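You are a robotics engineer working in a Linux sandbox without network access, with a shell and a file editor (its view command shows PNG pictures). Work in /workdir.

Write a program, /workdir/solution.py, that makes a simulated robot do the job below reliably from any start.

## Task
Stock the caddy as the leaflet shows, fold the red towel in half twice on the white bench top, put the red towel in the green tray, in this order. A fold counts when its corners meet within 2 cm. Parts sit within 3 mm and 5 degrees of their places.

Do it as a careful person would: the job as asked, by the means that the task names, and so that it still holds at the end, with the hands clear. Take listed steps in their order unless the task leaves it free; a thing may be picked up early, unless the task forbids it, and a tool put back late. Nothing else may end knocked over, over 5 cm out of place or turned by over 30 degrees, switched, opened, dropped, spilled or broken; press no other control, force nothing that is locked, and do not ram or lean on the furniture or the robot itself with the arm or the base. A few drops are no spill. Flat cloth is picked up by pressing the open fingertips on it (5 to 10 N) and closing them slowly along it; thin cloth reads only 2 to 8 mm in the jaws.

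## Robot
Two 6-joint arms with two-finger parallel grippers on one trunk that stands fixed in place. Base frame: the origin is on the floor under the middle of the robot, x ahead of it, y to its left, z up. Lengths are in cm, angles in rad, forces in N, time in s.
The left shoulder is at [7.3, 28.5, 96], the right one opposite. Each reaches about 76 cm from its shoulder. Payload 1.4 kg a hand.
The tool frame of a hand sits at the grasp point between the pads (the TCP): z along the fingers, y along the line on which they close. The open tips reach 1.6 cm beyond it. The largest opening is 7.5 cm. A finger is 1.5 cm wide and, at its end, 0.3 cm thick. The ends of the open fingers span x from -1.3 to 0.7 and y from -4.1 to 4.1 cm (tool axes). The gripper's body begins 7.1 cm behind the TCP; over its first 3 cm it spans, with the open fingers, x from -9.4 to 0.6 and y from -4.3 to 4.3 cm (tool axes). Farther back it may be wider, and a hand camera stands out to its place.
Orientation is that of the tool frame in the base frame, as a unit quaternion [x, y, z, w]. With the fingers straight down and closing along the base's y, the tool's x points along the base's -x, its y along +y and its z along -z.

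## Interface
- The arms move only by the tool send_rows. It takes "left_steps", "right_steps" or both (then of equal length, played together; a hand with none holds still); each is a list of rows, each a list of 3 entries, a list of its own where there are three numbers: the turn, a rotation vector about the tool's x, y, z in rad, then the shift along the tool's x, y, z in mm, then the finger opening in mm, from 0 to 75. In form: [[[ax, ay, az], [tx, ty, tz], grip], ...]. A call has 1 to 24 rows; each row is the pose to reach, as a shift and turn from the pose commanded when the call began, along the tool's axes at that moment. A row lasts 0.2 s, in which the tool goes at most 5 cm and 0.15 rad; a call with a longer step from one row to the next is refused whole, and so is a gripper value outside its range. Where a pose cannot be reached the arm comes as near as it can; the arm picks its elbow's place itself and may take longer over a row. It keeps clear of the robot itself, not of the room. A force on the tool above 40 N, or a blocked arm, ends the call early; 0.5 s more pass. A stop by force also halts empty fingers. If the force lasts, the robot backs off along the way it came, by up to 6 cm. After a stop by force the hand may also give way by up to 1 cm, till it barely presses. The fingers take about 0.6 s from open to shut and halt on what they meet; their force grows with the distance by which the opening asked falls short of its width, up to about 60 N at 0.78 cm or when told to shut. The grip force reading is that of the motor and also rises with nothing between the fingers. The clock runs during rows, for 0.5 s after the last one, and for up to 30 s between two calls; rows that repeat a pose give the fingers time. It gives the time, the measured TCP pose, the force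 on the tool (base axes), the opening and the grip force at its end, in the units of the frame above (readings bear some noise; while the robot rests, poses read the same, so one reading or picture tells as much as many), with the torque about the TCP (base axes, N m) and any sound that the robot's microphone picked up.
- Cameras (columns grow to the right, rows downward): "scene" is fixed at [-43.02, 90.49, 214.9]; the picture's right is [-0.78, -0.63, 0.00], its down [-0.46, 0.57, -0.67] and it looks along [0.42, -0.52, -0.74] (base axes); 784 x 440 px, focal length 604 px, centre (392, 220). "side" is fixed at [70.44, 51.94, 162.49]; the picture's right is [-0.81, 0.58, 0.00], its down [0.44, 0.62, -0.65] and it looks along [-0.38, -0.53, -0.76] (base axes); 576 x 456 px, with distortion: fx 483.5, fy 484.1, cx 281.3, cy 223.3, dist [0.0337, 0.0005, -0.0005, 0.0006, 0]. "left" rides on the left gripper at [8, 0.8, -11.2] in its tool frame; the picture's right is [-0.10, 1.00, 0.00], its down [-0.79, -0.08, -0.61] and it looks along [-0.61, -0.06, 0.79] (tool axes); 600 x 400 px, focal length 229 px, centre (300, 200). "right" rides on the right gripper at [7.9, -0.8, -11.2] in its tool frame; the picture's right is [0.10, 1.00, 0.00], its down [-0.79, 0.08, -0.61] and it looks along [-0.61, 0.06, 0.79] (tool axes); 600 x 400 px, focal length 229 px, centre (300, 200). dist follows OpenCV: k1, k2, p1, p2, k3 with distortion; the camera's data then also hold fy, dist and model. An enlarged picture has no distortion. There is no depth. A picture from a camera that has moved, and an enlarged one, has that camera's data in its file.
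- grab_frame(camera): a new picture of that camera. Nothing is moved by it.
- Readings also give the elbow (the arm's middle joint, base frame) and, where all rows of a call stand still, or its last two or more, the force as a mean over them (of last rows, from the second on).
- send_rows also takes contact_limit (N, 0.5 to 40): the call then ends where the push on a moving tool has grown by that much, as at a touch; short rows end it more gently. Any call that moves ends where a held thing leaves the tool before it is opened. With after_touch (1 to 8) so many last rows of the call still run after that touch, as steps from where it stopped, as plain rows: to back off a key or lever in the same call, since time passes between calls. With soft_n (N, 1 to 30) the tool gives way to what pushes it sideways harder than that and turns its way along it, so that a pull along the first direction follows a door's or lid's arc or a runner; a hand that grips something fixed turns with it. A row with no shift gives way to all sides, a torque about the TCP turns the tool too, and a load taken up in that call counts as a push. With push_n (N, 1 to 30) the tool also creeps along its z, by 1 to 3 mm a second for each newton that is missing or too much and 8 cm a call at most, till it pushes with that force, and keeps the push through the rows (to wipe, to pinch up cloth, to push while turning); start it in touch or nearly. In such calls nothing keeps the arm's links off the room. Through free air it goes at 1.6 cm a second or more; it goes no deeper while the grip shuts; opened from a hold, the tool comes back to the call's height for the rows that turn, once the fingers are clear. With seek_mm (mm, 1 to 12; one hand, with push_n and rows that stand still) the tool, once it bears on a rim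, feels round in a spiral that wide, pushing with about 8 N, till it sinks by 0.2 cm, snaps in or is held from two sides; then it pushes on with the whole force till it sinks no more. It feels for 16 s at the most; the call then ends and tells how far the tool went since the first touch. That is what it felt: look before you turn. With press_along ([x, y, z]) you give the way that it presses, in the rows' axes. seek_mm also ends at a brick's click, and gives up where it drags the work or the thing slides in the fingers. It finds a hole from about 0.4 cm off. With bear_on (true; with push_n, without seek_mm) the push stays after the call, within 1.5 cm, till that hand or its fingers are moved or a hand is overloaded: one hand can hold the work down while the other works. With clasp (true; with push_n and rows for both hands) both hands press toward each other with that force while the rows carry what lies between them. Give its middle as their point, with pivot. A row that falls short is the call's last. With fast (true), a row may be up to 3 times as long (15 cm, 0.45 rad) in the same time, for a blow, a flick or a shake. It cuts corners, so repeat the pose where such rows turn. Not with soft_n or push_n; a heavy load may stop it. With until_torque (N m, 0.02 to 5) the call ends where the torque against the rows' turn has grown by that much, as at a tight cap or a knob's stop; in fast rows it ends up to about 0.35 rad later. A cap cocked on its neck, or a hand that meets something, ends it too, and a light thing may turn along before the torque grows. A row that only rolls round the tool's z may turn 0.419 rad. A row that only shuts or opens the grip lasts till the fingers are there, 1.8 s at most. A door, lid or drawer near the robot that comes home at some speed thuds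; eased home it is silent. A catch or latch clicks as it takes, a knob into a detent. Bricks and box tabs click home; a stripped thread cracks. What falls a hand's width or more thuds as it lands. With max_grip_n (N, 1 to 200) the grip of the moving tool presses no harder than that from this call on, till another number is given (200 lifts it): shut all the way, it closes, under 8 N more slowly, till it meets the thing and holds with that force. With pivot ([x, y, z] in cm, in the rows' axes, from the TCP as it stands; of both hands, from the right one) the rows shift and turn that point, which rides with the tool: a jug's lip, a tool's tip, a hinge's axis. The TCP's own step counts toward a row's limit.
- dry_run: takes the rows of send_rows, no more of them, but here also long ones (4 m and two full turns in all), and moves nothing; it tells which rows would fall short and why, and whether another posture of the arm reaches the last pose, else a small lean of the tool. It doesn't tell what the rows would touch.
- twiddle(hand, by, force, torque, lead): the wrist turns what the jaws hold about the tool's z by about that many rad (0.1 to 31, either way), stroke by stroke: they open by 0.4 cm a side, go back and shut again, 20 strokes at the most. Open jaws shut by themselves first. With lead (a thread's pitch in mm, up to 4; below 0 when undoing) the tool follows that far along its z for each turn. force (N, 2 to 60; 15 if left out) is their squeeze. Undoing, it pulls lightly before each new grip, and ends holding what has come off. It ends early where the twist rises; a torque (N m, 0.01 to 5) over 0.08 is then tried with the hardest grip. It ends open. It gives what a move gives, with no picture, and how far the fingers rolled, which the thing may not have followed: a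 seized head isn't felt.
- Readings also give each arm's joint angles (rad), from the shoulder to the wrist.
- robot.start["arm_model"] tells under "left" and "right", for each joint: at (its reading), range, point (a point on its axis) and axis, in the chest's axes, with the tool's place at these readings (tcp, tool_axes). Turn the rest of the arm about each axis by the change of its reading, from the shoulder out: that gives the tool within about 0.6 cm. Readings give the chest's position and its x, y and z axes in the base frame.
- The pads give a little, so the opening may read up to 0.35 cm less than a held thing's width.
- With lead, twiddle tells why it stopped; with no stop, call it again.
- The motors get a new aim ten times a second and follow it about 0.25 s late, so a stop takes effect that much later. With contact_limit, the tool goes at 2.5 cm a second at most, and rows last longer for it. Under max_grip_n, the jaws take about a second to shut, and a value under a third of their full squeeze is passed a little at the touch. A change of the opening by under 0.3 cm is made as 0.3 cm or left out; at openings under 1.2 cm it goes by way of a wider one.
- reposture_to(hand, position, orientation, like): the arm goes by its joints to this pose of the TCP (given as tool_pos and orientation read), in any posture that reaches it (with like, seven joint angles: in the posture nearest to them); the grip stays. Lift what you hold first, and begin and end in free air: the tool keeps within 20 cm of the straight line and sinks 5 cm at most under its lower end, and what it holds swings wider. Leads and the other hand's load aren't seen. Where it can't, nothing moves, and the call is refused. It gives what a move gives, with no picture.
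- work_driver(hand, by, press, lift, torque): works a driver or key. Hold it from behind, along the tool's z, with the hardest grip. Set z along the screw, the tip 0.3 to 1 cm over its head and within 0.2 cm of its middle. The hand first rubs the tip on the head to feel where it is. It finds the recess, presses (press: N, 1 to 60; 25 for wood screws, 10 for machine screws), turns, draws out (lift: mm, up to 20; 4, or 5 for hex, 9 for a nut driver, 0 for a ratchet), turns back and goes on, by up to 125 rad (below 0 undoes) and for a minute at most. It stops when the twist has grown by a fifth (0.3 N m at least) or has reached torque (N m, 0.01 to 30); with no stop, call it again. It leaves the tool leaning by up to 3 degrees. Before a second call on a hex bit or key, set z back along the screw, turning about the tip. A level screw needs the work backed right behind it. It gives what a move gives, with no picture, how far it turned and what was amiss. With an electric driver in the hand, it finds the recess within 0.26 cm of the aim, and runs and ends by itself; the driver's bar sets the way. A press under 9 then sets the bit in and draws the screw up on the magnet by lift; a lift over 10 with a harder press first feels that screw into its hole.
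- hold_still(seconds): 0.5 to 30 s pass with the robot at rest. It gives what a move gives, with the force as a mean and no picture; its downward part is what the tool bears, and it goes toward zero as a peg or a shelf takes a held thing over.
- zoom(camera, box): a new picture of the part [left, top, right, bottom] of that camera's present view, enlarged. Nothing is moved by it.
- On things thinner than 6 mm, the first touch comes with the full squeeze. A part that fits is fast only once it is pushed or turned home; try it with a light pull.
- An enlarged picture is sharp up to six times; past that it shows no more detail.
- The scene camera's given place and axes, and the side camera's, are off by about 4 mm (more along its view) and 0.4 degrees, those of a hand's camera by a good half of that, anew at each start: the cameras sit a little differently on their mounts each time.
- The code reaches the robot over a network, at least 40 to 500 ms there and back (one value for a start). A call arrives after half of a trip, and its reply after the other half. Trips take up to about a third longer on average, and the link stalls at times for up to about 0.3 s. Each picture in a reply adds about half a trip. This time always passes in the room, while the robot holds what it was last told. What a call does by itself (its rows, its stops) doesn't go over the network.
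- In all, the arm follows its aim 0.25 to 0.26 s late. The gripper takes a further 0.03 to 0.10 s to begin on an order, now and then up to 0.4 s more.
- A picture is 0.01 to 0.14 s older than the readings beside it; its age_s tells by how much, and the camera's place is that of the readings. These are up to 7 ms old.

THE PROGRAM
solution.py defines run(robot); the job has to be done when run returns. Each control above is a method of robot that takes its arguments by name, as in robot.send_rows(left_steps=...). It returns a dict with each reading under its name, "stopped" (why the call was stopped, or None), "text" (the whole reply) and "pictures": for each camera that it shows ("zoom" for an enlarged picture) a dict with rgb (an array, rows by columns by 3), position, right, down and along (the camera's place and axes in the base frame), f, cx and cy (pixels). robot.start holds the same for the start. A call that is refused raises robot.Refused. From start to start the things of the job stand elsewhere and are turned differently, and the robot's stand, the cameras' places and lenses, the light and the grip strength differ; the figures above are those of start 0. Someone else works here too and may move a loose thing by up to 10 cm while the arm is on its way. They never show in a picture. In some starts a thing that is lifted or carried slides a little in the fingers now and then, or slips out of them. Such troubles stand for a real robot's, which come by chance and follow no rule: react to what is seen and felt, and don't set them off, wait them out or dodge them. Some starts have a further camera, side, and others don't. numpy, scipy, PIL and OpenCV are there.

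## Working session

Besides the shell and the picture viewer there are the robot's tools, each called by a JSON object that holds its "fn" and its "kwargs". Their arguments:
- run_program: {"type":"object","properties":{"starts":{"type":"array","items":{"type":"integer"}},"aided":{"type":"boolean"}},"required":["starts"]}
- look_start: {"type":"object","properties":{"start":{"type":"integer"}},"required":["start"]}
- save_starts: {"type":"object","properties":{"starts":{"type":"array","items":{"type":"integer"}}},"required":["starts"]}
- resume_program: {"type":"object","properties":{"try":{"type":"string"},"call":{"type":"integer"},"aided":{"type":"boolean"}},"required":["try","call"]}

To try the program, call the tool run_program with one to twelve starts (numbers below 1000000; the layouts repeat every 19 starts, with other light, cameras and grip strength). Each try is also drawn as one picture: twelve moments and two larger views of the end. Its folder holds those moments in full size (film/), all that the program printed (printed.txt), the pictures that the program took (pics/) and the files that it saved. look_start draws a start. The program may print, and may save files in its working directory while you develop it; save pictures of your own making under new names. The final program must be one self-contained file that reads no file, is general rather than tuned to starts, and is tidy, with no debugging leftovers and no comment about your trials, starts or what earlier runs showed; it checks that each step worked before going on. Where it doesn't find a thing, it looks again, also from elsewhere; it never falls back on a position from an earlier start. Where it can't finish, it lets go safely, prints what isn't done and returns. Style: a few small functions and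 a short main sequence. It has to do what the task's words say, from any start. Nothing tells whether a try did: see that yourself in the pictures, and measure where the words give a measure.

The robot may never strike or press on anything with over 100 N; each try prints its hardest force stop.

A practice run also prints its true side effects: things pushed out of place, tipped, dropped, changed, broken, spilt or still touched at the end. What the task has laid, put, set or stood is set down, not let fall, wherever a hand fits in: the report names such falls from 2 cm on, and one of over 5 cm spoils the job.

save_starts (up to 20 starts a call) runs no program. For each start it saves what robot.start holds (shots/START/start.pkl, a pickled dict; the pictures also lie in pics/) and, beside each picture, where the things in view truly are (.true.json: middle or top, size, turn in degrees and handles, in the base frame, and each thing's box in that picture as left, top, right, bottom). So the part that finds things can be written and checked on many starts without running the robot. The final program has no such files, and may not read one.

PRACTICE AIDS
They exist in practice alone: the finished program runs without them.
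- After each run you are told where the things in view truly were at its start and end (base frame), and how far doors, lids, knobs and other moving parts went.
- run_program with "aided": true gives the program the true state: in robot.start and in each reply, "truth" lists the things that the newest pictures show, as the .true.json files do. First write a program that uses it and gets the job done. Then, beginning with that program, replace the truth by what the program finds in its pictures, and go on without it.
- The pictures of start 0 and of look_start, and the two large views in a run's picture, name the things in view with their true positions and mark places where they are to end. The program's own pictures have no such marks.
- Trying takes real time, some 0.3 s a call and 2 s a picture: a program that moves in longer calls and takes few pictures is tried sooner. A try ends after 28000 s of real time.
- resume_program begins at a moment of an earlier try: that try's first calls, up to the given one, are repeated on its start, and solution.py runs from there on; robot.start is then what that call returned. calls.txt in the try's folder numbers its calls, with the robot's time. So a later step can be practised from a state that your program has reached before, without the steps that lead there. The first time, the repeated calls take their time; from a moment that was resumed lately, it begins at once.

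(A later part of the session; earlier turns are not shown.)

```bash
cd /workdir; cat src/e_survey.py src/f_plan.py src/g_stock.py
```

```text
# ---------------------------------------------------------------- looking about

TRAVEL = 98.0


def bearing(hand, place):
    return heading(np.subtract(place[:2], FOOT[hand][:2, 3]))


def viewpoint(hand, target, turn, tilt, z):
    """A tool pose at height z whose camera has the target ahead of the fingers, turned and tilted as near as can be."""
    for aside in [*np.linspace(turn, 0, 5), *SIDE[hand] * np.array([20, -20, 40, -40, 60, -60])]:
        for more in range(tilt, tilt + 35 if aside else 70, 4):
            yaw = bearing(hand, target) + aside
            T = tool((0, 0, z), yaw, more)
            eye = apply(T, (8, 0, -11.2))
            ahead = (eye[2] - target[2]) * np.tan(np.radians(more + 13))
            T = shifted(T, [*(target[:2] - ahead * ray(yaw) - eye[:2]), 0])
            if reachable(hand, T):
                return T
    raise Failed(f"the {hand} hand finds no place from which to see {np.round(target)}")


def rise(rig, hands):
    """Go straight up, clear of everything."""
    low = {hand: rig.at(hand) for hand in hands if rig.at(hand)[2, 3] < TRAVEL - 2.5}
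    return low and rig.move({hand: [within_reach(hand, raised(T, min(T[2, 3] + up, TRAVEL))) for up in (3, 7, 30)]
                             for hand, T in low.items()}, 15)


def travel(rig, goals):
    """Go over everything to these poses; hands that are in each other's way draw back and go one by one."""
    stopped = rise(rig, goals) or rig.move({hand: [T] for hand, T in goals.items()}, 22, by_joints=True)
    if stopped and len(goals) > 1:
        for hand in goals:
            travel(rig, {hand: parked(hand)})
        return any([travel(rig, {hand: T}) for hand, T in goals.items()])
    return stopped


def parked(hand):
    return tool((24, 40 * SIDE[hand], 102), 25 * SIDE[hand], 15)


def seat(rig, name, z=-POCKET_DEPTH):
    """The pose of a thing in its pocket, or with its foot at some other height over the rim."""
    return rig.caddy() @ pose((*POCKETS[name][:2], z))


def caddy_bounds(rig):
    return apply(rig.caddy(), grid([-9.5, 9.5], [-11, 11], [0]).reshape(-1, 3))


def find_caddy(rig, filled=()):
    """Search the bench for the caddy: with the cameras as they stand, then from other places."""
    for place in (None, (50, -35), (50, 0), (65, -45), (38, -30)):
        if place:
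            target = np.array([*place, BENCH])
            travel(rig, {"left": parked("left"), "right": viewpoint("right", target, 0, 15, 101)})
        for camera in [camera for camera in ("scene", "side", "right") if camera in rig.lenses]:
            view = rig.look(camera)
            for yaws in (range(-24, 25, 6), range(30, 331, 6)):
                T, score = search_caddy(view, filled, (52, -12), 42, yaws)
                if score > 0.45:
                    return rig.reset("caddy", [*T[:2, 3], heading(T[:, 0])])
    raise Failed("the caddy is not to be seen")


def hide_stock(rig, view, filled):
    for name in filled:
        view.hide(hull(name, seat(rig, name), 0.2, POCKET_DEPTH))


def learn_from_caddy(rig, camera, filled=()):
    view = rig.look(camera, caddy_bounds(rig))
    yaw = heading(rig.caddy()[:, 0])
    guess, score = search_caddy(view, filled, rig.caddy()[:2, 3], 6, yaw + np.arange(-9, 10, 1.5))
    hide_stock(rig, view, filled)
    return score > 0.3 and rig.learn(view, guess) > 0.3


def calibrate(rig):
    """Look at the caddy from several sides with each hand, to learn where the hands and cameras truly are."""
    views = {"right": [(0, 22, 97), (50, 18, 95), (15, 40, 95), (-35, 25, 96), (65, 30, 97)],
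             "left": [(0, 40, 100), (-28, 45, 97), (-15, 30, 103)]}
    for hand, other in (("right", "left"), ("left", "right")):
        for turn, tilt, z in views[hand]:
            centre = rig.caddy()[:3, 3]
            travel(rig, {hand: viewpoint(hand, centre, turn, tilt, z), other: parked(other)})
            learn_from_caddy(rig, hand)
    travel(rig, {hand: parked(hand) for hand in SIDE})
    for camera in set(rig.lenses) - set(SIDE):
        learn_from_caddy(rig, camera)


def survey(rig, names):
    """Where these things stand on the bench: seen from before the caddy, and from elsewhere if need be."""
    places = grid(np.arange(16, 74, 0.5), np.arange(-72, 12, 0.5), [BENCH]).reshape(-1, 3)
    places = places[gap(places, rig.caddy(), CADDY[:2], 0, 0) > 0.5, :2]
    views, found = [], {}
    for spots in ([(-20, 19), (-21, 1), (-20, -16)], [(-7, -20), (-14, -6), (-6, 22)], [(-26, -12), (-26, 14), (-12, 32)]):
        for spot in spots:
            target = np.r_[np.maximum(rig.caddy()[:2, 3] + spot, [24, -60]), BENCH]
            travel(rig, {"right": viewpoint("right", target, -0.6 * bearing("right", target), 8, 100)})
            views.append(rig.look("right"))
        for name in sorted(names, key=lambda name: name == "grey"):
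            if found.get(name, (None, 0))[1] < 0.8:
                T, score = found[name] = search_item(views, name, places)
                places = places[norm(places - T[:2, 3], axis=1) > 3.5] if score >= 0.8 else places
        if min(score for _, score in found.values()) >= 0.8:
            break
    return {name: T for name, (T, score) in found.items() if score > 0.55}


# ---------------------------------------------------------------- planning a grasp

PLATE = (pose((4, 0, 0)), (12, 45), 0, 86.0)
POST = {hand: (FOOT[hand], (0, 0), 7.0, 5.0) for hand in SIDE}


def clearance(rig, T, opening, things):
    """How near the right hand comes to the things, the caddy, the robot's plate and the room behind and beside them."""
    points, caddy = apply(T, hand_points("right", opening)), rig.caddy()
    boxes = [solid for name, at in things.items() for solid in solids(name, at)]
    boxes += [PLATE, POST["right"], (caddy, CADDY[:2], 0, 0)]
    wrist = apply(T, np.negative(TCP))
    arm = np.r_[points, [wrist + [*(12 * ray(bearing("right", wrist))), 0] @ np.diag([T[2, 2] ** 2] * 3)]]
    behind = caddy[0, 3] + 12 + 0.5 * (arm[:, 2] - BENCH) - arm[:, 0]
    beside = arm[:, 1] - (caddy[1, 3] - 33)
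    return min(behind.min(), beside.min(), *(gap(points, *box).min() for box in boxes))


def merit(rig, T, opening, things):
    """How good a tool pose is: clear of things first, with an easy wrist second."""
    q = joints("right", T)
    return min(clearance(rig, T, opening, things), 1.5) - 0.06 * q[5] ** 2 - 0.1 * (q[4] - np.pi / 2) ** 2


def best_pose(rig, name, at, hold, opening, things, rise=0.0):
    """The best tool pose for a thing that is at a pose and is held so; a round thing may be turned any way."""
    best = -np.inf, None
    for turn in range(0, 360, 10 if name in STACKS else 180):
        upright = at @ pose(turn=UP * np.radians(turn)) @ hold
        try:
            above = within_reach("right", shifted(upright, UP * rise), 0 if name in STACKS else 20, at[:3, 3], [0])
            T = within_reach("right", shifted(above, -UP * rise), 0 if name in STACKS else 6, at[:3, 3], [0])
        except Failed:
            continue
        score = merit(rig, T, opening, things) - 0.05 * angle_between(T, upright)
        best = max(best, (score, T), key=lambda option: option[0])
    return best


def plan_grasp(rig, name, things):
    """The tool pose at which to take a thing so that it can also be put in its pocket."""
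    others = {other: at for other, at in things.items() if other != name}
    best = -np.inf, None
    for tilt in range(0, 57, 7):
        hold = tool((0, 0, GRIP_HEIGHT[name]), 90, tilt)
        take, T = best_pose(rig, name, things[name], hold, thickness(name) + 1.8, others, 3)
        put, _ = best_pose(rig, name, seat(rig, name), hold, thickness(name) + 0.8, others, 5)
        score = min(take, put) + 0.3 * max(take, put) - 0.01 * abs(tilt - (21 if name in STACKS else 10))
        best = max(best, (score, T), key=lambda option: option[0])
    if best[0] < -1.0:
        raise Failed(f"the hand has no room to take the {name} thing")
    return best[1]


# ---------------------------------------------------------------- stocking the caddy

class Held:
    """A thing in the right hand. Its pose in the tool's frame is followed by its label, should it slide or swing."""

    def __init__(self, rig, name, at):
        self.rig, self.name = rig, name
        T = inv(rig.at("right")) @ at
        axis, grip = T[:3, 2 if name in STACKS else 0], apply(T, UP * GRIP_HEIGHT[name])
        squared = unit(axis * ([1, 0, 1] if name in STACKS else [0, 1, 0]))
        self.pose = self.first = shifted(turned(T, np.cross(axis, squared), grip), (0, -grip[1], 0))
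        if name in STACKS:
            self.before = rig.look("right", hull(name, self.at(), 1.0))
            radius, _, top, *_ = STACKS[name][0]
            facing = heading(apply(inv(self.at()), self.before.T[:3, 3]))
            z, angle = np.moveaxis(grid(np.arange(0.3, top, 0.1), facing + np.linspace(-55, 55, 24)), -1, 0)
            self.label = apply(self.first, np.dstack([radius * ray(angle), z]))

    def at(self):
        return self.rig.at("right") @ self.pose

    def pattern(self, view, slip, blur):
        uv = view.project(apply(view.T @ inv(self.rig.mounts["right"]) @ slip, self.label))
        patch = view.sample(view.tones, uv)
        fine = cv2.GaussianBlur(patch, (0, 0), blur) - cv2.GaussianBlur(patch, (0, 0), 3 * blur + 3)
        return unit((np.tanh(6 * fine) * view.clear(uv)[..., None]).ravel())

    def slip(self, view):
        """How the label has moved in the tool's frame since the thing was gripped."""
        down = -self.first[:3, 2]
        ways = np.array([down, np.cross([0, 1, 0], down), [0, 1, 0]])
        before = {blur: self.pattern(self.before, np.eye(4), blur) for blur in (2.0, 0.8)}

        def moved(x):
            return pose(x[1:] @ ways, (0, x[0], 0))

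        def cost(x, blur):
            return 0.02 * np.log1p(np.sum((x / [0.1, 0.6, 0.3, 0.1]) ** 2)) - before[blur] @ self.pattern(view, moved(x), blur)

        coarse = sorted(grid(np.arange(-0.45, 0.46, 0.05), np.arange(-0.6, 3, 0.2), [0], [0]).reshape(-1, 4), key=lambda x: cost(x, 2.0))
        simplex = np.r_[np.zeros((1, 4)), np.diag([0.03, 0.1, 0.1, 0.05])]
        best = min((optimize.minimize(cost, x, 0.8, "Nelder-Mead", options={"initial_simplex": x + simplex, "xatol": 0.004})
                    for x in [np.zeros(4)] + coarse[:5]), key=lambda result: result.fun)
        return moved(best.x * (best.fun < -0.4))

    def measure(self, view):
        guess = self.slip(view) @ self.first if self.name in STACKS else self.first
        prior = np.diag(np.square([0.01, 0.02, 0.01, 0.25, 0.2, 0.25]))
        x, _, share = fit_outline(view, item_outline(self.name, guess), self.rig.at("right"), prior, 0.4)
        self.pose = pose(x[3:], x[:3]) @ guess if share > 0.35 else guess


def stands_near(view, name, T, span):
    """The pose of a thing if it stands within a span of this one, else None."""
    axis = np.arange(-span, span + 0.1, 0.4)
    fits = fit_standing(view, name, T), search_item([view], name, T[:2, 3] + grid(axis, axis).reshape(-1, 2))
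    found, score = max(fits, key=lambda fit: fit[1])
    return found if score > 0.5 else None


def holds(rig):
    return rig.opening["right"] == 0 and rig.width("right") > 1.0


def look_again(rig, name, T):
    """Where a thing stands now, seen from a little farther off; None if it is not near its old pose."""
    travel(rig, {"right": viewpoint("right", T[:3, 3], 0, 12, TRAVEL)})
    return stands_near(rig.look("right", hull(name, T, 6)), name, T, 4)


def take(rig, name, things):
    """Grip a thing where it stands. Returns it as held, or None if it was not there."""
    grasp = plan_grasp(rig, name, things)
    above = within_reach("right", shifted(grasp, UP * (height(name) - GRIP_HEIGHT[name] + 3.5)))
    rig.opening["right"] = thickness(name) + 1.8
    if travel(rig, {"right": within_reach("right", raised(above, TRAVEL))}) or rig.move({"right": [above]}):
        return None
    found = stands_near(rig.look("right", hull(name, things[name], 2.5)), name, things[name], 1.6)
    if found is None:
        found = look_again(rig, name, things[name])
        if found is None or norm((found - things[name])[:2, 3]) > 1.6:
            return None
        rig.move({"right": [within_reach("right", raised(above, TRAVEL))]}, by_joints=True)
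    turn = 0 if name in STACKS else (heading(found[:, 0]) - heading(things[name][:, 0]) + 90) % 180 - 90
    grasp = shifted(turned(grasp, UP * np.radians(turn), things[name][:3, 3]), (found - things[name])[:3, 3])
    things[name] = found
    for up in (height(name) - GRIP_HEIGHT[name] + 2.2, 1.0, 0.0):
        if rig.move({"right": [within_reach("right", shifted(grasp, UP * up))]}, 8):
            return None
    rig.grip(["right"], [0], max_grip_n=40)
    if abs(rig.width("right") - thickness(name)) > 0.5:
        rig.grip(["right"], [thickness(name) + 1.8])
        return None
    return Held(rig, name, found)


def sight(rig, held, filled):
    """Look past the held thing at the caddy and measure both. Tells whether the caddy is where it was."""
    near = apply(seat(rig, held.name, 0), grid([-6, 6], [-6, 6], [0]).reshape(-1, 3))
    for nudge in (0.1, 0.3):
        view = rig.look("right", np.r_[hull(held.name, held.at(), 0.5), near])
        free = view.free.copy()
        view.hide(hull(held.name, held.at(), 0.3))
        hide_stock(rig, view, filled)
        if rig.learn(view, nudge=nudge) > 0.5:
            view.free = free
            held.measure(view)
            return True
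    return False


def over_pocket(rig, held, aim, z):
    """The tool pose, turned about as the aim is, that has the held thing's foot at a height over its pocket's rim."""
    at = seat(rig, held.name, z)
    step = 1 if held.name in STACKS else 180
    options = [at @ pose(turn=UP * np.radians(turn)) @ inv(held.pose) for turn in range(0, 360, step)]
    T = max(options, key=lambda T: np.trace(T[:3, :3].T @ aim[:3, :3]))
    return within_reach("right", T, pivot=at[:3, 3])


def foot(rig, held):
    return apply(inv(seat(rig, held.name, 0)) @ held.at(), (0, 0, 0))


def lower_in(rig, held, aim):
    """Lower the held thing by steps, feeling round for the pocket if it stays on the rim. Tells whether it went in."""
    for z in (1.5, 0.9, 0.4, -0.3, -0.7, -0.9):
        if rig.move({"right": [over_pocket(rig, held, aim, z)]}, 5):
            return False
        if foot(rig, held)[2] < -0.7:
            break
    else:
        T, radii = rig.read("right"), np.r_[np.linspace(0.15, 0.45, 14), 0.2, 0]
        circle = [turned(T, UP * 0.04 * r * np.sin(2.3 * k), T[:3, 3]) for k, r in enumerate(radii)]
        rig.send({"right": [T] + [shifted(C, [*(r * ray(60 * k)), -0.3]) for k, (C, r) in enumerate(zip(circle, radii))]})
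    left = foot(rig, held)[2] + POCKET_DEPTH
    if left > POCKET_DEPTH - 0.5:
        return False
    rig.send({"right": [rig.read("right"), shifted(rig.read("right"), -UP * (left + 0.1))]})
    return foot(rig, held)[2] < 0.9 - POCKET_DEPTH


def approach(rig, held, aim, filled):
    """Bring the held thing close over its pocket. Tells whether the caddy is where it was."""
    if norm(foot(rig, held)[:2]) > 2:
        pocket = seat(rig, held.name, 0)[:3, 3]
        turn = np.clip(heading(-aim[:, 0]) - bearing("right", pocket), -35, 35)
        travel(rig, {"right": viewpoint("right", pocket - [3, 0, 0], turn, 18, TRAVEL + 2)})
        if not holds(rig) or not sight(rig, held, filled):
            return False
        travel(rig, {"right": within_reach("right", raised(over_pocket(rig, held, aim, 0), TRAVEL))})
    rig.move({"right": [over_pocket(rig, held, aim, 2.8)]}, 10)
    rig.move({"right": [over_pocket(rig, held, aim, 2.1)]}, 5)
    return holds(rig) and sight(rig, held, filled)


def put_in(rig, held, things, filled):
    """Carry the held thing to its pocket and set it in. Tells whether it went in."""
    name = held.name
    others = {other: T for other, T in things.items() if other != name}
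    for _ in range(5):
        _, aim = best_pose(rig, name, seat(rig, name), inv(held.pose), thickness(name) + 0.8, others, 5)
        if aim is None or not holds(rig):
            return False
        if not approach(rig, held, aim, filled):
            if holds(rig):
                refind_caddy(rig, things, filled)
        elif lower_in(rig, held, aim):
            rig.grip(["right"], [thickness(name) + 1.0] * 2)
            return True
        else:
            rig.move({"right": [within_reach("right", shifted(rig.at("right"), UP * 4))]}, 8)
    return False


def refind_caddy(rig, things, filled):
    travel(rig, {"right": parked("right")})
    find_caddy(rig, filled)
    for turn in (30, -20):
        travel(rig, {"right": viewpoint("right", rig.caddy()[:3, 3], turn, 20, 101)})
        learn_from_caddy(rig, "right", filled)
    things.update({name: seat(rig, name) for name in filled})


def is_seated(rig, name):
    """Rise from a pocket and see, from there or from beside it, whether its thing stands in it."""
    T, prior = seat(rig, name), np.diag(np.square([0.05, 0.05, 0.02, 0.3, 0.3, 0.5]))
    rise(rig, ["right"])
    for turn in (None, 30, -30):
        if turn:
            travel(rig, {"right": viewpoint("right", T[:3, 3], turn, 20, TRAVEL + 2)})
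        x, _, share = fit_outline(rig.look("right", hull(name, T, 2.0)), item_outline(name), T, prior, 0.5)
        if share > 0.35 and norm(x[3:]) < 0.8 and norm(x[:2]) < 0.12:
            return True
    return False


def put_back(rig, name, grasp):
    """Stand the held thing where it was taken; it may have slid down in the fingers, so go gently."""
    travel(rig, {"right": within_reach("right", raised(grasp, TRAVEL))})
    rig.move({"right": [within_reach("right", shifted(grasp, UP * 3))]}, 10)
    rig.move({"right": [within_reach("right", shifted(grasp, -UP * 0.3))]}, 3)
    rig.grip(["right"], [thickness(name) + 1.8] * 2)


def stock(rig, name, things, filled):
    """One try at taking a thing to its pocket. Tells whether it now stands there."""
    held = take(rig, name, things) if name in things else None
    if held is None:
        return False
    grasp = rig.at("right")
    try:
        return put_in(rig, held, things, filled) and is_seated(rig, name)
    finally:
        if holds(rig):
            put_back(rig, name, grasp)


def stock_caddy(rig, names=POCKETS):
    things, filled = survey(rig, list(POCKETS)), []
    for name in names:
        for _ in range(4):
            if stock(rig, name, things, filled):
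                break
            rise(rig, ["right"])
            rig.opening["right"] = 7.5
            things = {**survey(rig, [other for other in POCKETS if other not in filled]),
                      **{other: things[other] for other in filled}}
        else:
            raise Failed(f"the {name} thing is not in its pocket")
        things[name] = seat(rig, name)
        filled.append(name)
```

```bash
cd /workdir; cat src/h_patch.py src/i_cloth.py src/j_towel.py
```

```text
# ---------------------------------------------------------------- seeing the towel and the tray

LONG, SHORT = 41.7, 29.2


class Patch:
    """The outline, on a level over the bench, of the largest thing that has a colour in all views that show it."""

    def __init__(self, views, colour, level, middle, span=36):
        axis, shares = np.linspace(-span, span, 601), []
        plan = grid(middle[0] + axis, middle[1] + axis, [BENCH + level])[:, :, 0]
        for view in views:
            uv = view.project(plan)
            share = cv2.morphologyEx(view.sample(view.like(colour), uv), cv2.MORPH_CLOSE, np.ones((5, 5)))
            shares.append(np.where(view.clear(uv), share, np.inf))
        least = np.min(shares, 0)
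        contours, _ = cv2.findContours(np.uint8((least > 0.5) & (least < np.inf)), cv2.RETR_EXTERNAL, cv2.CHAIN_APPROX_NONE)
        j, i = max(contours, key=cv2.contourArea, default=np.zeros((1, 1, 2), int))[:, 0].T
        self.outline = plan[i, j, :2].astype(np.float32)
        self.area = cv2.contourArea(self.outline)
        if self.area < 60:
            raise Failed(f"the {colour} is not to be seen")
        self.whole = not ndimage.maximum_filter(least == np.inf, 5, mode="constant", cval=True)[i, j].any()
        middle, size, yaw = cv2.minAreaRect(self.outline)
        self.middle, self.size = np.array(middle), np.array(sorted(size))
        self.yaw = (yaw + 90 * (size[1] > size[0]) + 90) % 180 - 90

    def measures(self, sides, slack):
        """Whether it is a rectangle with about these sides."""
        return bool((abs(self.size - sorted(sides)) < slack).all() and self.area > 0.86 * self.size.prod())

    def along(self, corner, way, distance):
        """The outline's point at a distance from a corner, most nearly in a direction."""
        off = self.outline - corner
        return self.outline[(unit(off) @ way - abs(norm(off, axis=1) - distance)).argmax()]

    def far_corner(self, side):
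        """The corner away from the robot on the left or right, and the directions of its edges: back, and inward."""
        tip = self.outline[(self.outline @ (1, side)).argmax()]
        back, inward = (unit(self.along(tip, way, 11) - self.along(tip, way, 1.5)) for way in ((-1, 0), (0, -side)))
        return tip, back, inward

    def near_corners(self):
        """The ends of the longest side that faces the robot, for each hand."""
        ring = cv2.approxPolyDP(cv2.convexHull(self.outline), 0.5, True)[:, 0]
        k = (np.roll(ring, 1, 0) - ring)[:, 1].argmax()
        return {"left": ring[k - 1], "right": ring[k]}


def see_towel(rig, hands, level, middle):
    views = [rig.look(hand) for hand in hands]
    for view in views:
        hide_stock(rig, view, POCKETS)
    return Patch(views, "towel", level, middle)


def overlook(rig, middle, hands):
    """Bring the hands' cameras over a place and park the other hand."""
    targets = {hand: np.r_[middle + (-4, 11 * SIDE[hand] * (len(hands) - 1)), BENCH] for hand in hands}
    rig.opening.update(left=7.5, right=7.5)
    travel(rig, {hand: viewpoint(hand, targets[hand], -0.4 * bearing(hand, targets[hand]), 8, 103) if hand in hands
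                 else parked(hand) for hand in SIDE})


def search(rig, see, hands, places):
    """Look for a patch at these places in turn, and follow it until all of it is in sight."""
    for middle in places:
        try:
            for _ in range(3):
                overlook(rig, np.clip(middle, (28, -25), (62, 60)), hands)
                patch = see(middle)
                if patch.whole or norm(patch.middle - middle) < 2:
                    break
                middle = patch.middle
            return patch
        except Failed as failure:
            missing = failure
    raise missing


def find_towel(rig, middle):
    return search(rig, lambda middle: see_towel(rig, SIDE, 0.5, middle), SIDE, [middle, (35, 15), (55, -10), (55, 25)])


def find_tray(rig):
    def see(middle):
        tray = Patch([rig.look("left")], "tray", 3.5, middle)
        if tray.area < 200:
            raise Failed("the tray is not to be seen")
        return tray

    return search(rig, see, ["left"], [(45, 40), (35, 55), (58, 25), (35, 15)])


def bench_edge(rig, y):
    """How far ahead the bench begins: at a straight border with the bare top behind it, or else under the robot's plate."""
    overlook(rig, np.array([32, y]), SIDE)
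    xs, borders = np.arange(20, 46, 0.2), []
    for view in map(rig.look, SIDE):
        uv = view.project(grid(xs, y + np.arange(-24, 25), [BENCH])[:, :, 0])
        tones, seen = view.sample(view.tones, uv), ndimage.minimum_filter1d(view.clear(uv), 13, 0)
        step = np.minimum(norm(ndimage.gaussian_filter1d(tones, 1.5, 0, order=1), axis=2), 0.04)
        borders.append(((step * seen)[:-6] * (norm(tones[6:], axis=2) < 0.4)).mean(1))
    border = np.max(borders, 0)
    return xs[border.argmax() * (border.max() > 0.012)]


# ---------------------------------------------------------------- handling cloth

def jaws(hand, xy, lift, yaw, lean=0.0, most=60):
    """The tool pose with the fingertips over a place, as upright as reach and the robot's body allow; None if there is none."""
    tip = np.array([*xy[:2], BENCH + lift])
    for tilt in sorted(range(-16, most + 1, 2), key=lambda tilt: abs(tilt - 4)):
        T = tool((0, 0, 0), yaw, tilt, lean)
        T = shifted(T, tip + UP * 0.6 * abs(np.sin(np.radians(tilt))) - apply(T, (0, 0, 1.6)))
        if reachable(hand, T) and min(gap(apply(T, hand_points(hand, 4)), *box).min() for box in (PLATE, POST[hand])) > 2.5:
            return T
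    return None


def fingertips(hand, xy, lift, yaw, lean=0.0):
    """The same, with the yaw giving way toward the arm's own direction where it must."""
    toward = (bearing(hand, xy) - yaw + 180) % 360 - 180
    for share in np.arange(0, 1.01, 0.1):
        T = jaws(hand, xy, lift, yaw + share * toward, lean * (1 - share), 70 if abs(toward) * (1 - share) < 35 else 40)
        if T is not None:
            return T
    raise Failed(f"{np.round(xy)} is out of the {hand} hand's reach")


def tips(rig, hand):
    return apply(rig.at(hand), (0, 0, 1.6))


def at_spots(spots, lift):
    """The tool poses over each hand's spot, which is a place, a yaw and a lean."""
    return {hand: fingertips(hand, xy, lift, yaw, lean) for hand, (xy, yaw, lean) in spots.items()}


def carry(rig, stages, speed):
    """Take the hands through their poses stage by stage."""
    stopped = rig.move({hand: [stage[hand] for stage in stages] for hand in stages[0]}, speed)
    if stopped:
        raise Failed(stopped)


def hover(rig, spots, opening):
    """Bring each hand's open fingers over its spot."""
    rig.opening.update(dict.fromkeys(spots, opening))
    travel(rig, at_spots(spots, 19))
    carry(rig, [at_spots(spots, 6)], 15)


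def press(rig, poses, depth):
    """Come down on the bench at these poses; the arms are soft, so aiming below it presses lightly."""
    for up in (2.0, -depth):
        rig.move({hand: [shifted(T, UP * up)] for hand, T in poses.items()}, 7)


def gather(rig, poses, depth, drift=(0, 0, 0)):
    """Press the fingertips on the cloth and close them slowly, the hands drifting so far for each cm of closing."""
    press(rig, poses, depth)
    for _ in range(4):
        start = max(map(rig.width, poses))
        openings = [*np.arange(start - 0.5, 0.9, -0.5), 0]
        path = [pose(np.multiply(drift, start - max(width, 0.8))) for width in [start] + openings]
        if not rig.send({hand: [way @ rig.read(hand) for way in path] for hand in poses}, openings, max_grip_n=200):
            break
        rig.move({hand: [shifted(raised(rig.at(hand), T[2, 3]), -UP * depth)] for hand, T in poses.items()}, 7)
    rig.grip(poses, [0])


def pinch(rig, spots, depth=1.8):
    """Pinch up the cloth at each hand's spot and lift it a little."""
    gather(rig, at_spots(spots, 0), depth)
    rig.move({hand: [shifted(rig.at(hand), UP * (depth + 2.5))] for hand in spots}, 7)
    if min(map(rig.width, spots)) < 0.13:
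        raise Failed("the fingers hold no cloth")


def let_go(rig, hands, opening=3.0, back=(0, 0)):
    rig.grip(hands, list(np.linspace(0, opening, 4)[1:]))
    rig.move({hand: [within_reach(hand, shifted(rig.at(hand), [*back, 4]))] for hand in hands}, 6)
    rise(rig, hands)


def holding(hand, xy, lift, yaw, lean=0.0):
    """A tool pose for carrying cloth, with the fingertips over a place."""
    tip, T = np.array([*xy[:2], BENCH + lift]), tool((0, 0, 0), yaw, 4, lean)
    try:
        return within_reach(hand, shifted(T, tip - apply(T, (0, 0, 1.6))), pivot=tip)
    except Failed:
        return fingertips(hand, xy, lift, yaw, lean)


def side_by_side(rig, spots):
    """The two hands' spots, turned and leaned apart just enough to leave room between the hands."""
    across = unit(spots["left"][0] - spots["right"][0])
    common = heading(across) - 90
    for share, lean in ((1, 0), (0.7, 0), (1, 8), (0.7, 8), (0.4, 8), (0.7, 16), (0.4, 16), (0.1, 16), (0.4, 24), (0, 24)):
        new = {hand: (xy, common + share * ((yaw - common + 180) % 360 - 180), -SIDE[hand] * lean)
               for hand, (xy, yaw, _) in spots.items()}
        if not rig.would_meet({hand: shifted(T, [*(-1.2 * SIDE[hand] * across), 0]) for hand, T in at_spots(new, 3).items()}):
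            return new
    raise Failed("the hands have no room side by side")


def astride(hand, edge, inward, lean, opening, depth, lift):
    """The tool pose that leans toward an edge of cloth, with its lower fingertip that deep under the edge."""
    across = np.r_[inward * np.cos(np.radians(lean)), np.sin(np.radians(lean))]
    middle = np.r_[edge + inward * depth, lift] + across * (opening / 2 + 0.3)
    return fingertips(hand, middle[:2], middle[2], heading(inward) + 90 * SIDE[hand], -SIDE[hand] * lean)


def nip(rig, hand, edge, inward, lean, opening):
    """Pin the cloth with one finger and sweep its edge up against that with the other, so that the layers keep their places."""
    gather(rig, {hand: astride(hand, edge, inward, lean, opening, -1, 0)}, 1.6,
           np.r_[inward * np.cos(np.radians(lean)), -0.6 * np.sin(np.radians(lean))] / 2)


def unhand(rig, hand, outward):
    """Let go of an edge that has been laid down, leaving the finger on the cloth's side where it is."""
    T = rig.read(hand)
    across = T[:3, 1] * np.sign(T[:2, 1] @ outward)
    way = np.r_[across[:2], abs(across[2])] / 2
    rig.send({hand: [shifted(T, way * w) for w in (0, 0.3, 1.2, 2.2, 2.2)]}, [1.3, 2.2, 3.2, 3.2])
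    rig.move({hand: [within_reach(hand, shifted(rig.at(hand), [*(outward * far), up])) for far, up in ((2, 0.8), (4, 1.2), (5, 5))]}, 6)
    rise(rig, [hand])


# ---------------------------------------------------------------- folding the towel

GRIP_IN = 5.0


class Site:
    """The free part of the bench: how near the robot a thing may lie, and where the caddy and the tray leave room."""

    def __init__(self, rig):
        self.right = caddy_bounds(rig)[:, 1].max()
        self.tray = find_tray(rig)
        self.left = min(self.tray.outline[:, 1].min(), self.right + 52)
        self.y = (self.left + self.right) / 2
        self.near = max(bench_edge(rig, self.y) + 3.5, 24)


def abreast(x, y, lift, width, yaw, lean=0.0):
    """Both hands' poses for carrying cloth between them."""
    return {hand: holding(hand, (x, y + side * width / 2), lift, -side * yaw, side * lean) for hand, side in SIDE.items()}


def span(rig):
    return norm(tips(rig, "left") - tips(rig, "right"))


def take_corners(rig, cloth):
    """Pinch the two corners that lie toward the robot. Returns the hands' spots."""
    corners = cloth.near_corners()
    inward = {hand: unit(cloth.middle - corner) for hand, corner in corners.items()}
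    spots = side_by_side(rig, {hand: (corners[hand] + inward[hand], np.clip(heading(inward[hand]), -50, 50), 0) for hand in SIDE})
    hover(rig, spots, 3.8)
    for hand, (_, yaw, lean) in spots.items():
        off = see_towel(rig, [hand], 0.4, corners[hand]).outline - corners[hand]
        tip = off[(off @ inward[hand] + 0.4 * norm(off, axis=1)).argmin()]
        if norm(tip) > 3:
            raise Failed("the towel's corner is not where it was")
        spots[hand] = corners[hand] + tip + 1.1 * inward[hand], yaw, lean
    pinch(rig, spots)
    return spots


def spread(rig, site, cloth):
    """Lift the towel by two corners, draw it taut and drag it down flat toward the robot."""
    spots = take_corners(rig, cloth)
    x, across = max(site.near + 9, 35), unit(spots["left"][0] - spots["right"][0])
    width = max(27, span(rig) - 2)
    outward = {hand: SIDE[hand] * across * (width - span(rig)) / 6 for hand in SIDE}
    parted = {hand: (xy + outward[hand], yaw, lean) for hand, (xy, yaw, lean) in spots.items()}
    middle = np.array([max(x - 2, (spots["left"][0] + spots["right"][0])[0] / 2), site.y])
    wide = {hand: (middle + SIDE[hand] * across * width / 2, yaw, 0) for hand, (_, yaw, _) in spots.items()}
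    carry(rig, [at_spots(parted, 8), at_spots(wide, 17), abreast(x, site.y, 31, max(33, width), 45)], 11)
    while span(rig) < 36:
        width = span(rig)
        carry(rig, [abreast(x, site.y, 31, width + 1.4, 45)], 5)
        if span(rig) < width + 0.7:
            break
    width, far = span(rig) - 0.8, min(site.near + 36, 67)
    end = min(site.near, far - 35)
    way = [(far + 2, 30.5), (far - 4, 26), (end + 20, 20), (end + 10, 9.5), (end + 3.5, 3.5), (end, 2.5), (site.near, 1)]
    carry(rig, [abreast(x, site.y, lift, width, 45) for x, lift in way], 11)
    let_go(rig, SIDE, 3, (-1.5, 0))
    return np.array([site.near + SHORT / 2, site.y])


def lies_flat(cloth):
    """Whether the towel lies open with its long sides across, and smooth enough beyond its middle to be folded."""
    corners = [cloth.far_corner(side) for side in SIDE.values()]
    square = all(abs(back @ inward) < 0.22 and norm(cloth.along(tip, back, 17) - tip - 17 * back) < 0.9
                 for tip, back, inward in corners)
    return square and abs(norm(corners[0][0] - corners[1][0]) - LONG) < 1.6 and cloth.area > 0.88 * LONG * SHORT


def crease_spot(cloth, hand):
    """The spot just inside the middle of the open towel's short side."""
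    tip, back, _ = cloth.far_corner(SIDE[hand])
    middle = cloth.along(tip, back, SHORT / 2 - 0.1)
    inward = SIDE[hand] * np.array([-back[1], back[0]])
    return middle + 1.8 * inward, heading(inward), 0


def fold_open(rig, site, cloth):
    """The first fold: lift the towel by its middle line, so that the halves hang even, and lay it down with the crease near."""
    spots = {hand: crease_spot(cloth, hand) for hand in SIDE}
    hover(rig, spots, 4.5)
    closer = {hand: crease_spot(see_towel(rig, [hand], 0.4, spots[hand][0]), hand) for hand in SIDE}
    if max(norm(closer[hand][0] - spots[hand][0]) for hand in SIDE) > 2:
        raise Failed("the towel is not where it was")
    pinch(rig, closer)
    x, end = (closer["left"][0] + closer["right"][0])[0] / 2, max(site.near + 2, 30.5)
    y, width = site.left - LONG / 2 - 1.7, LONG - 3.6
    carry(rig, [abreast(x, y, lift, width, 90) for lift in (8, 17)], 8)
    way = [(20, 16, 0), (17, 12, 0), (10, 8, 9), (5.5, 4.7, 21), (2.5, 3.2, 30), (0, 1.6, 30)]
    carry(rig, [abreast(end + ahead, y, lift, width, 90, lean) for ahead, lift, lean in way], 9)
    let_go(rig, SIDE, 4.5, (-4, 0))
    return np.array([end + SHORT / 4, y])


def take_end(rig, hand, cloth, level, lean, opening, least):
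    """Nip all layers of the folded towel at its end on the hand's side, near the loose corners."""
    for closer in (False, True):
        tip, back, inward = cloth.far_corner(SIDE[hand])
        edge = cloth.along(tip, back, GRIP_IN)
        if not closer:
            rig.opening[hand] = opening
            travel(rig, {other: astride(hand, edge, inward, lean, opening, -1, 15) if other == hand else parked(other) for other in SIDE})
            cloth = see_towel(rig, [hand], level, edge)
    nip(rig, hand, edge, inward, lean, opening)
    if rig.width(hand) < least:
        unhand(rig, hand, -inward)
        raise Failed("the fingers do not hold all layers")
    return tips(rig, hand)[:2]


def fold_strip(rig, site, cloth):
    """The second fold: draw the strip within the right hand's reach and lay its right end on its left."""
    def over(xy, lift, lean):
        return {"right": holding("right", xy, lift, 0, lean)}

    def target():
        tip, back, inward = see_towel(rig, ["right"], 1.0, tips(rig, "right")).far_corner(1)
        return tip + GRIP_IN * back, inward

    x, y = take_end(rig, "right", cloth, 0.8, 6, 5.8, 0.58)
    carry(rig, [over((x, y + 1), 5, 6), over((x, y + 3), 14, 4), over((x, y - 1), 21, 1), over((x, site.right + 2.5), 24, 0)], 8)
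    end, inward = target()
    way = [(21, 17, 0), (15, 14.5, -9), (10, 10, -18), (6.5, 6, -27), (4.5, 3.4, -30)]
    carry(rig, [over(end + short * inward, lift, lean) for short, lift, lean in way], 8)
    lay_end(rig, end, inward, target)
    return end + inward * LONG / 4 - (2, 0)


def lay_end(rig, end, inward, target):
    carry(rig, [{"right": holding("right", end + 3.8 * inward, 2.5, 0, -30)}], 4)
    unhand(rig, "right", -inward)


def fold_towel(rig, site):
    """Do whatever step the towel's shape calls for until it lies folded twice. Returns it as seen then."""
    middle = np.array([site.near + SHORT / 2, site.y])
    for _ in range(10):
        cloth = find_towel(rig, middle)
        if cloth.measures((LONG / 2, SHORT / 2), 3):
            return cloth
        step = fold_strip if cloth.measures((LONG, SHORT / 2), 2.5) else fold_open if lies_flat(cloth) else spread
        try:
            middle = step(rig, site, cloth)
        except Failed:
            middle = cloth.middle
            set_down(rig)
    raise Failed("the towel is not folded")


def set_down(rig):
    """Lower whatever cloth the hands hold to the bench, let go of it and rise."""
    hands = [hand for hand in SIDE if rig.opening[hand] == 0]
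    if hands:
        rig.move({hand: [within_reach(hand, shifted(rig.at(hand), UP * (BENCH + 5 - tips(rig, hand)[2]).clip(None, 0)))]
                  for hand in hands}, 10)
        let_go(rig, hands)
    rise(rig, SIDE)


def lay_in_tray(rig, site, cloth):
    """Carry the folded towel by its loose end and lay it along the tray, fold first."""
    def over(xy, lift, yaw, lean):
        return {"left": holding("left", xy, lift, yaw, lean)}

    tray = find_tray(rig)
    x, y = take_end(rig, "left", cloth, 1.5, 12, 7.0, 0.95)
    carry(rig, [over((x, y - 1), 5, 0, -10), over((x, y - 6), 12, 0, -5), over((x, y - 11), 25, 0, 0)], 8)
    along, aside = ray(tray.yaw), ray(tray.yaw + 90)
    end = tray.middle - 6.3 * along + (SHORT / 4 - GRIP_IN + 0.8) * aside
    way = [(19.5, 24.5, 0), (19, 18.5, 0), (14, 12.6, -8), (7.1, 6.7, -20), (2.5, 3.8, -28), (0, 2.2, -28)]
    stages = [over(end + ahead * along, lift, tray.yaw + 90, lean) for ahead, lift, lean in way]
    carry(rig, [over((tips(rig, "left")[:2] + end + 16 * along) / 2, 26, 45, 0), stages[0]], 12)
    carry(rig, stages[1:], 8)
    rig.grip(["left"], [1.3, 2.2, 3.2])
    rig.move({"left": [within_reach("left", shifted(rig.at("left"), [*(-1.5 * along), 4]))]}, 6)
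    overlook(rig, tray.middle, ["left"])
    packet = see_towel(rig, ["left"], 1.8, tray.middle)
    return packet.measures((LONG / 2, SHORT / 2), 3) and norm(packet.middle - tray.middle) < 4
```

```bash
cd /workdir; cat dev/e9.py; cat dev/xlog.py; cat dev/mock.py; wc -l dev/wr.py dev/tab.py
```

```text
def tcorn(rig):
    t=[t for t in rig.now.get('truth') or [] if t['name']=='red towel']
    if t: rig.tw=t[0]
    return apply(rig.off,rig.tw['own_corners']) if hasattr(rig,'tw') else np.zeros((4,3))
def spread_of(C): return max(norm((a-b)[:2]) for a in C for b in C)
def rel(C): return ' '.join('(%.1f %.1f %.1f)'%(*(c-C.mean(0))[:2],c[2]-74) for c in C)
def report(rig,tag):
    C=tcorn(rig);rig.say(tag,'w',rig.width('left'),rig.width('right'),' | '.join(' '.join('%.1f'%v for v in c) for c in C),getattr(rig,'tw',{}).get('lies_open'),getattr(rig,'tw',{}).get('top_z'),'tips',*[tips(rig,h).round(1) for h in SIDE if rig.opening[h]<7.4]);return C
def stage(fn):
    f=globals()[fn]
    def g(rig,*a,**k):
        rig.tag=fn;rig.say('>',fn)
        try: r=f(rig,*a,**k)
        except Failed as e: rig.say('FAIL',fn,e);raise
        C=report(rig,'<'+fn);rig.tag='after '+fn
        if fn=='fold_open': rig.say('F1',(C[1]-C[0]).round(1),(C[2]-C[3]).round(1))
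        if fn=='fold_strip': rig.say('F2 %.1f'%spread_of(C),rig.var['rel'],rel(C),'dT',(C[2:].mean(0)-C[:2].mean(0))[:2]);zooms(rig,C,'zoom2')
        if fn=='lay_in_tray': rig.say('END %.1f'%spread_of(C),r,rel(C),'K',C.mean(0)[:2]-rig.trayc);zooms(rig,C,'zoom3')
        return r
    globals()[fn]=g
def zooms(rig,C,tag):
    m=np.r_[C.mean(0)[:2],75];rig.tag=tag
    for turn,tilt,z in ((0,8,92),(-25,35,88)):
        try: travel(rig,{'right':parked('right'),'left':viewpoint('left',m,turn,tilt,z)});rig.look('left',grid(m[0]+np.array([-6,6]),m[1]+np.array([-6,6]),[75]).reshape(-1,3))
        except Failed: pass
for fn in ('spread','fold_open','fold_strip','lay_in_tray'): stage(fn)
def _ft(r,rig,middle):
    C=tcorn(rig);rig.say('SEE area %.0f'%r.area,r.size,'yaw %.1f'%r.yaw,r.middle,r.whole,'flat',lies_flat(r),'far',*[r.far_corner(s)[0]-C[k,:2] for s,k in((1,1),(-1,2))])
wrap('find_towel',None,_ft)
wrap('find_tray',None,lambda r,rig:rig.say('TRAY',r.middle-rig.trayc,r.size,round(r.yaw,1),r.whole))
wrap('bench_edge',_tag('edge'),lambda r,rig,y:rig.say('EDGE',round(r,1),round(rig.B[0]-37.5,1)))
wrap('side_by_side',None,lambda r,rig,sp:rig.say('SBS',*[np.r_[v[0],v[1:]].round(1) for v in r.values()]))
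def _pb(rig,spots,*a):
    C=report(rig,'  prepinch')
    if rig.tag=='spread': rig.say('  aim',spots['left'][0]-C[0,:2],spots['right'][0]-C[3,:2])
    else: rig.say('  aim',*[round(float((spots[h][0]-C[k,:2])@unit(np.array([1,-1])*(C[1]-C[2])[[1,0]])),2) for h,k in(('left',1),('right',2))])
wrap('pinch',_pb,lambda r,rig,*a:report(rig,'  pinched'))
wrap('nip',lambda rig,hand,edge,inward,*a:rig.say('  nip',edge,inward,'rel',edge-tcorn(rig)[:,:2][2]),lambda r,rig,*a:report(rig,'  nipped'))
def _cb(r,rig,stages,speed):
    if speed!=5 and speed!=15: report(rig,'  carried')
    if rig.tag=='fold_open' and speed==8: [rig.look(h) for h in SIDE]
wrap('carry',None,_cb)
def side_zoom(rig):
    if 'side' in rig.lenses: p=tips(rig,'right');rig.look('side',grid(p[0]+np.array([-10,8]),p[1]+np.array([-18,8]),[74,80]).reshape(-1,3))
    rig.look('right')
def lay_end(rig,end,inward,target):
    k=rig.var['rel'];C=tcorn(rig);e2,i2=target();rig.say('  target',end-C[1,:2],inward,e2-C[1,:2],i2);end=np.array([end[0],e2[1]])
    def to(d,z,l,v=4): carry(rig,[{'right':holding('right',end+d*inward,z,0,l)}],v)
    if k=='pin':
        to(5.0,3,8,6);to(5.0,.2,8);side_zoom(rig);T=rig.read('right');W=[1.5,2.5,3.5,4.5,5.5,6.5,7.5,7.5]
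        rig.send({'right':[T]+[shifted(T,[*(-inward*(w-.8)/2),.07*(w-.8)]) for w in W]},W);report(rig,'  opened');side_zoom(rig)
        rig.move({'right':[within_reach('right',shifted(rig.at('right'),UP*6))]},5);rise(rig,['right']);return
    if k=='back': to(2.3,2.8,-30)
    to(3.8,2.5,-30);side_zoom(rig);unhand(rig,'right',-inward)
def run(robot):
    rig=Rig(robot);s=layout(robot);rig.var=dict(rel=['plain','pin','back'][ST.index(s)%3 if s in ST else 0])
    try:
        rig.tag='find';find_caddy(rig);rig.tag='cal';calibrate(rig)
        rig.off=rig.caddy()@inv(standing(np.add(TAB[s]['B'],[-8.5,-37.5]),0,77));rig.say('layout',s,rig.var,rig.off[:2,3])
        rig.B=apply(rig.off,[*TAB[s]['B'],74])[:2];rig.trayc=rig.B+[-17,36]
        try: stock_caddy(rig);rig.say('STOCKED')
        except Failed as e: rig.say('FAILED',e)
        rig.extra=dict(off=rig.off);rig.tag='site';site=Site(rig);rig.tag='start';rig.say('DONE',lay_in_tray(rig,site,fold_towel(rig,site)))
    except Exception: rig.say(traceback.format_exc())
ST=[18,2,0,15,9,12,14,7,3,4,6,8]


# ---- development only
import pickle, time, os, traceback
np.set_printoptions(precision=2, suppress=True, linewidth=200)
_Rig = Rig
class Rig(_Rig):
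    def __init__(s, robot):
        _Rig.__init__(s, robot); s.n = 0; s.tag = ''; s.t0 = time.time(); s.truth = robot.start.get('truth', []); s.extra = {}
    def view(s, camera, picture):
        v = _Rig.view(s, camera, picture)
        p = dict(picture); p['rgb'] = None
        with open('views.pkl', 'ab') as f:
            pickle.dump(dict(n=s.n, tag=s.tag, cam=camera, pic=p, png=cv2.imencode('.png', picture['rgb'])[1], T=v.T, white=v.white, errors=s.errors.copy(), doubt=s.doubt.copy(), mounts=s.mounts,
                             now={k: x for k, x in s.now.items() if k not in ('pictures', 'arm_model')}, truth=s.now.get('truth'), extra=dict(s.extra), at={h: s.at(h) for h in SIDE}), f)
        s.n += 1
        return v
    def send(s, paths, openings=None, **o):
        r = _Rig.send(s, paths, openings, **o)
        if r: s.say('STOP', r[:110])
        for l in s.now['text'].split('\n'):
            if 'out of reach' in l or 'sound' in l or 'heard' in l: s.say('NOTE', l[:5], l[-110:], s.tag)
        if getattr(s,'trace',None): s.traced.append(s.trace())
        return r
    def say(s, *a):
        with open('log.txt','a') as f: print(f"[{s.now['t']:.0f} {time.time()-s.t0:.0f} p{s.n}]", *a, file=f)
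import sys,os,pickle,json,numpy as np
from scipy.spatial.transform import Rotation
from util import load,truth
G={};exec(compile(open('/workdir/solution.py').read(),'solution.py','exec'),G)
pose,inv,SIDE=G['pose'],np.linalg.inv,G['SIDE']
class Mock:
    class Refused(Exception): pass
    def __init__(s,k):
        s.start=load(k);s.start['truth']=truth(k,'side')+truth(k);s.r={a:b for a,b in s.start.items() if a!='pictures'};s.t=0
        s.T={h:pose(s.r[h+'_tool_pos'],Rotation.from_quat(s.r[h+'_orientation']).as_matrix()) for h in SIDE}
        s.m={h:inv(s.T[h])@G['camera_pose'](s.start['pictures'][h]) for h in SIDE}
    def send_rows(s,**k):
        for h in SIDE:
            if h+'_steps' in k:
                R=k[h+'_steps'];assert 1<=len(R)<=24;p=s.T[h];A=p
                for rv,t,g in R:
                    T=A@pose(np.array(t)/10,rv);d=G['twist'](inv(p)@T);p=T
                    assert np.linalg.norm(d[:3])<=.15 and np.linalg.norm(d[3:])<=5 and 0<=g<=75,(d,g)
                    q=G['joints'](h,T)
                    if not((q>G['JOINT_LOW']-[0,.08,.2,.05,.1,.08]).all() and (q<G['JOINT_HIGH']+[0,.05,.2,.05,.1,.08]).all()): s.lim(h,T,q)
                s.T[h]=T;s.r[h+'_tool_pos']=T[:3,3].tolist();s.r[h+'_orientation']=Rotation.from_matrix(T[:3,:3]).as_quat().tolist();s.r[h+'_width']=g/10 or s.r.get('fakew',0);n=len(R)
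        s.t+=.5+.2*n;s.r.update(t=s.t,stopped=None,text='');return dict(s.r)
    def lim(s,h,T,q):
        import traceback;w=[f.name for f in traceback.extract_stack()][3:7]
        if w!=getattr(s,'w',0): print('  !!limit',h,T[:3,3].round(1),q.round(2),*w)
        s.w=w
    def pic(s,c):
        p=dict(s.start['pictures'][c])
        if c in SIDE: T=s.T[c]@s.m[c];p.update(position=T[:3,3],right=T[:3,0],down=T[:3,1],along=T[:3,2])
        return p
    def hold_still(s,seconds): return dict(s.r)
    def dry_run(s,**k): return dict(text='')
    def grab_frame(s,camera): return dict(pictures={camera:s.pic(camera)})
    def zoom(s,camera,box):
        h,w=s.start['pictures'][camera]['rgb'].shape[:2];assert 0<=box[0]<box[2]<=w and 0<=box[1]<box[3]<=h,box
        return dict(pictures={'zoom':s.pic(camera)})
import lib,cv2
def poly(P):
    P=np.array(P,float);o=np.concatenate([np.linspace(a,b,300) for a,b in zip(P,np.roll(P,-1,0))]).astype(np.float32)
    p=G['Patch'].__new__(G['Patch']);p.outline=o;p.area=cv2.contourArea(o);p.whole=True
    m,size,yaw=cv2.minAreaRect(o);p.middle,p.size=np.array(m),np.array(sorted(size));p.yaw=(yaw+90*(size[1]>size[0])+90)%180-90;return p
def box(x0,x1,y0,y1): return poly([(x0,y0),(x1,y0),(x1,y1),(x0,y1)])
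def fake(k):
    it=lib.true_items(k);B=lib.bench_of(k);y=B[1]
    G['survey']=lambda rig,names:{n:it[n] for n in names}
    G['stands_near']=lambda view,name,T,span:T
    G['sight']=lambda rig,held,filled:held.measure(rig.look('right')) or True
    G['is_seated']=lambda rig,name:G['rise'](rig,['right']) or True
    G['holds']=lambda rig:rig.opening['right']==0
    C=np.array([t for t in truth(k)+truth(k,'side') if t['name']=='red towel'][0]['own_corners'])[:,:2]
    xe=max(24,B[0]-34)-1;xB=max(B[0]-33,29.5)
    def see(rig,hands,level,middle):
        t=rig.tag;rig.robot.r['fakew']=1.2
        if t in('start','spread'): return poly([C[0],C[3],C[2],C[1]+(0,4)])
        if t in('after spread','fold_open'): return box(xe,xe+29.2,y-21.8,y+19.9)
        if t=='after fold_open' or t=='fold_strip' and rig.opening['right']: return box(xB,xB+14.6,y-18.3,y+23.4)
        return box(xB,xB+14.6,y-21,y)
    G['see_towel']=see
    def tray(rig): G['overlook'](rig,np.array([45,40]),['left']);G['overlook'](rig,B[:2]+[-17,36],['left']);return box(B[0]-31.5,B[0]-2.5,y+25,y+47)
    G['find_tray']=tray
    G['bench_edge']=lambda rig,y:G['overlook'](rig,np.array([32,y]),SIDE) or B[0]-37.5
    tk=G.setdefault('tk',G['take']);G['take']=lambda rig,name,things:(rig.robot.r.update(fakew=G['thickness'](name)),tk(rig,name,things))[1]
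    G['stock_caddy']=G['stock_caddy'] if len(sys.argv)>2 else lambda rig:None
    G['calibrate']=lambda rig:None
    G['find_caddy']=lambda rig,*a:rig.reset('caddy',[*(B[:2]+[-8.5,-37.5]),0])
os.makedirs('/tmp/mock',exist_ok=True);os.chdir('/tmp/mock')
for k in eval(sys.argv[1]):
    print('=====',k);fake(k);G['run'](Mock(k));os.system('rm -f views.pkl; grep -A22 "Traceback" log.txt;grep "FAIL\\|DONE\\|BLOCK" log.txt|cut -c1-200|head -5; rm -f log.txt')
   51 dev/wr.py
    8 dev/tab.py
   59 total
```

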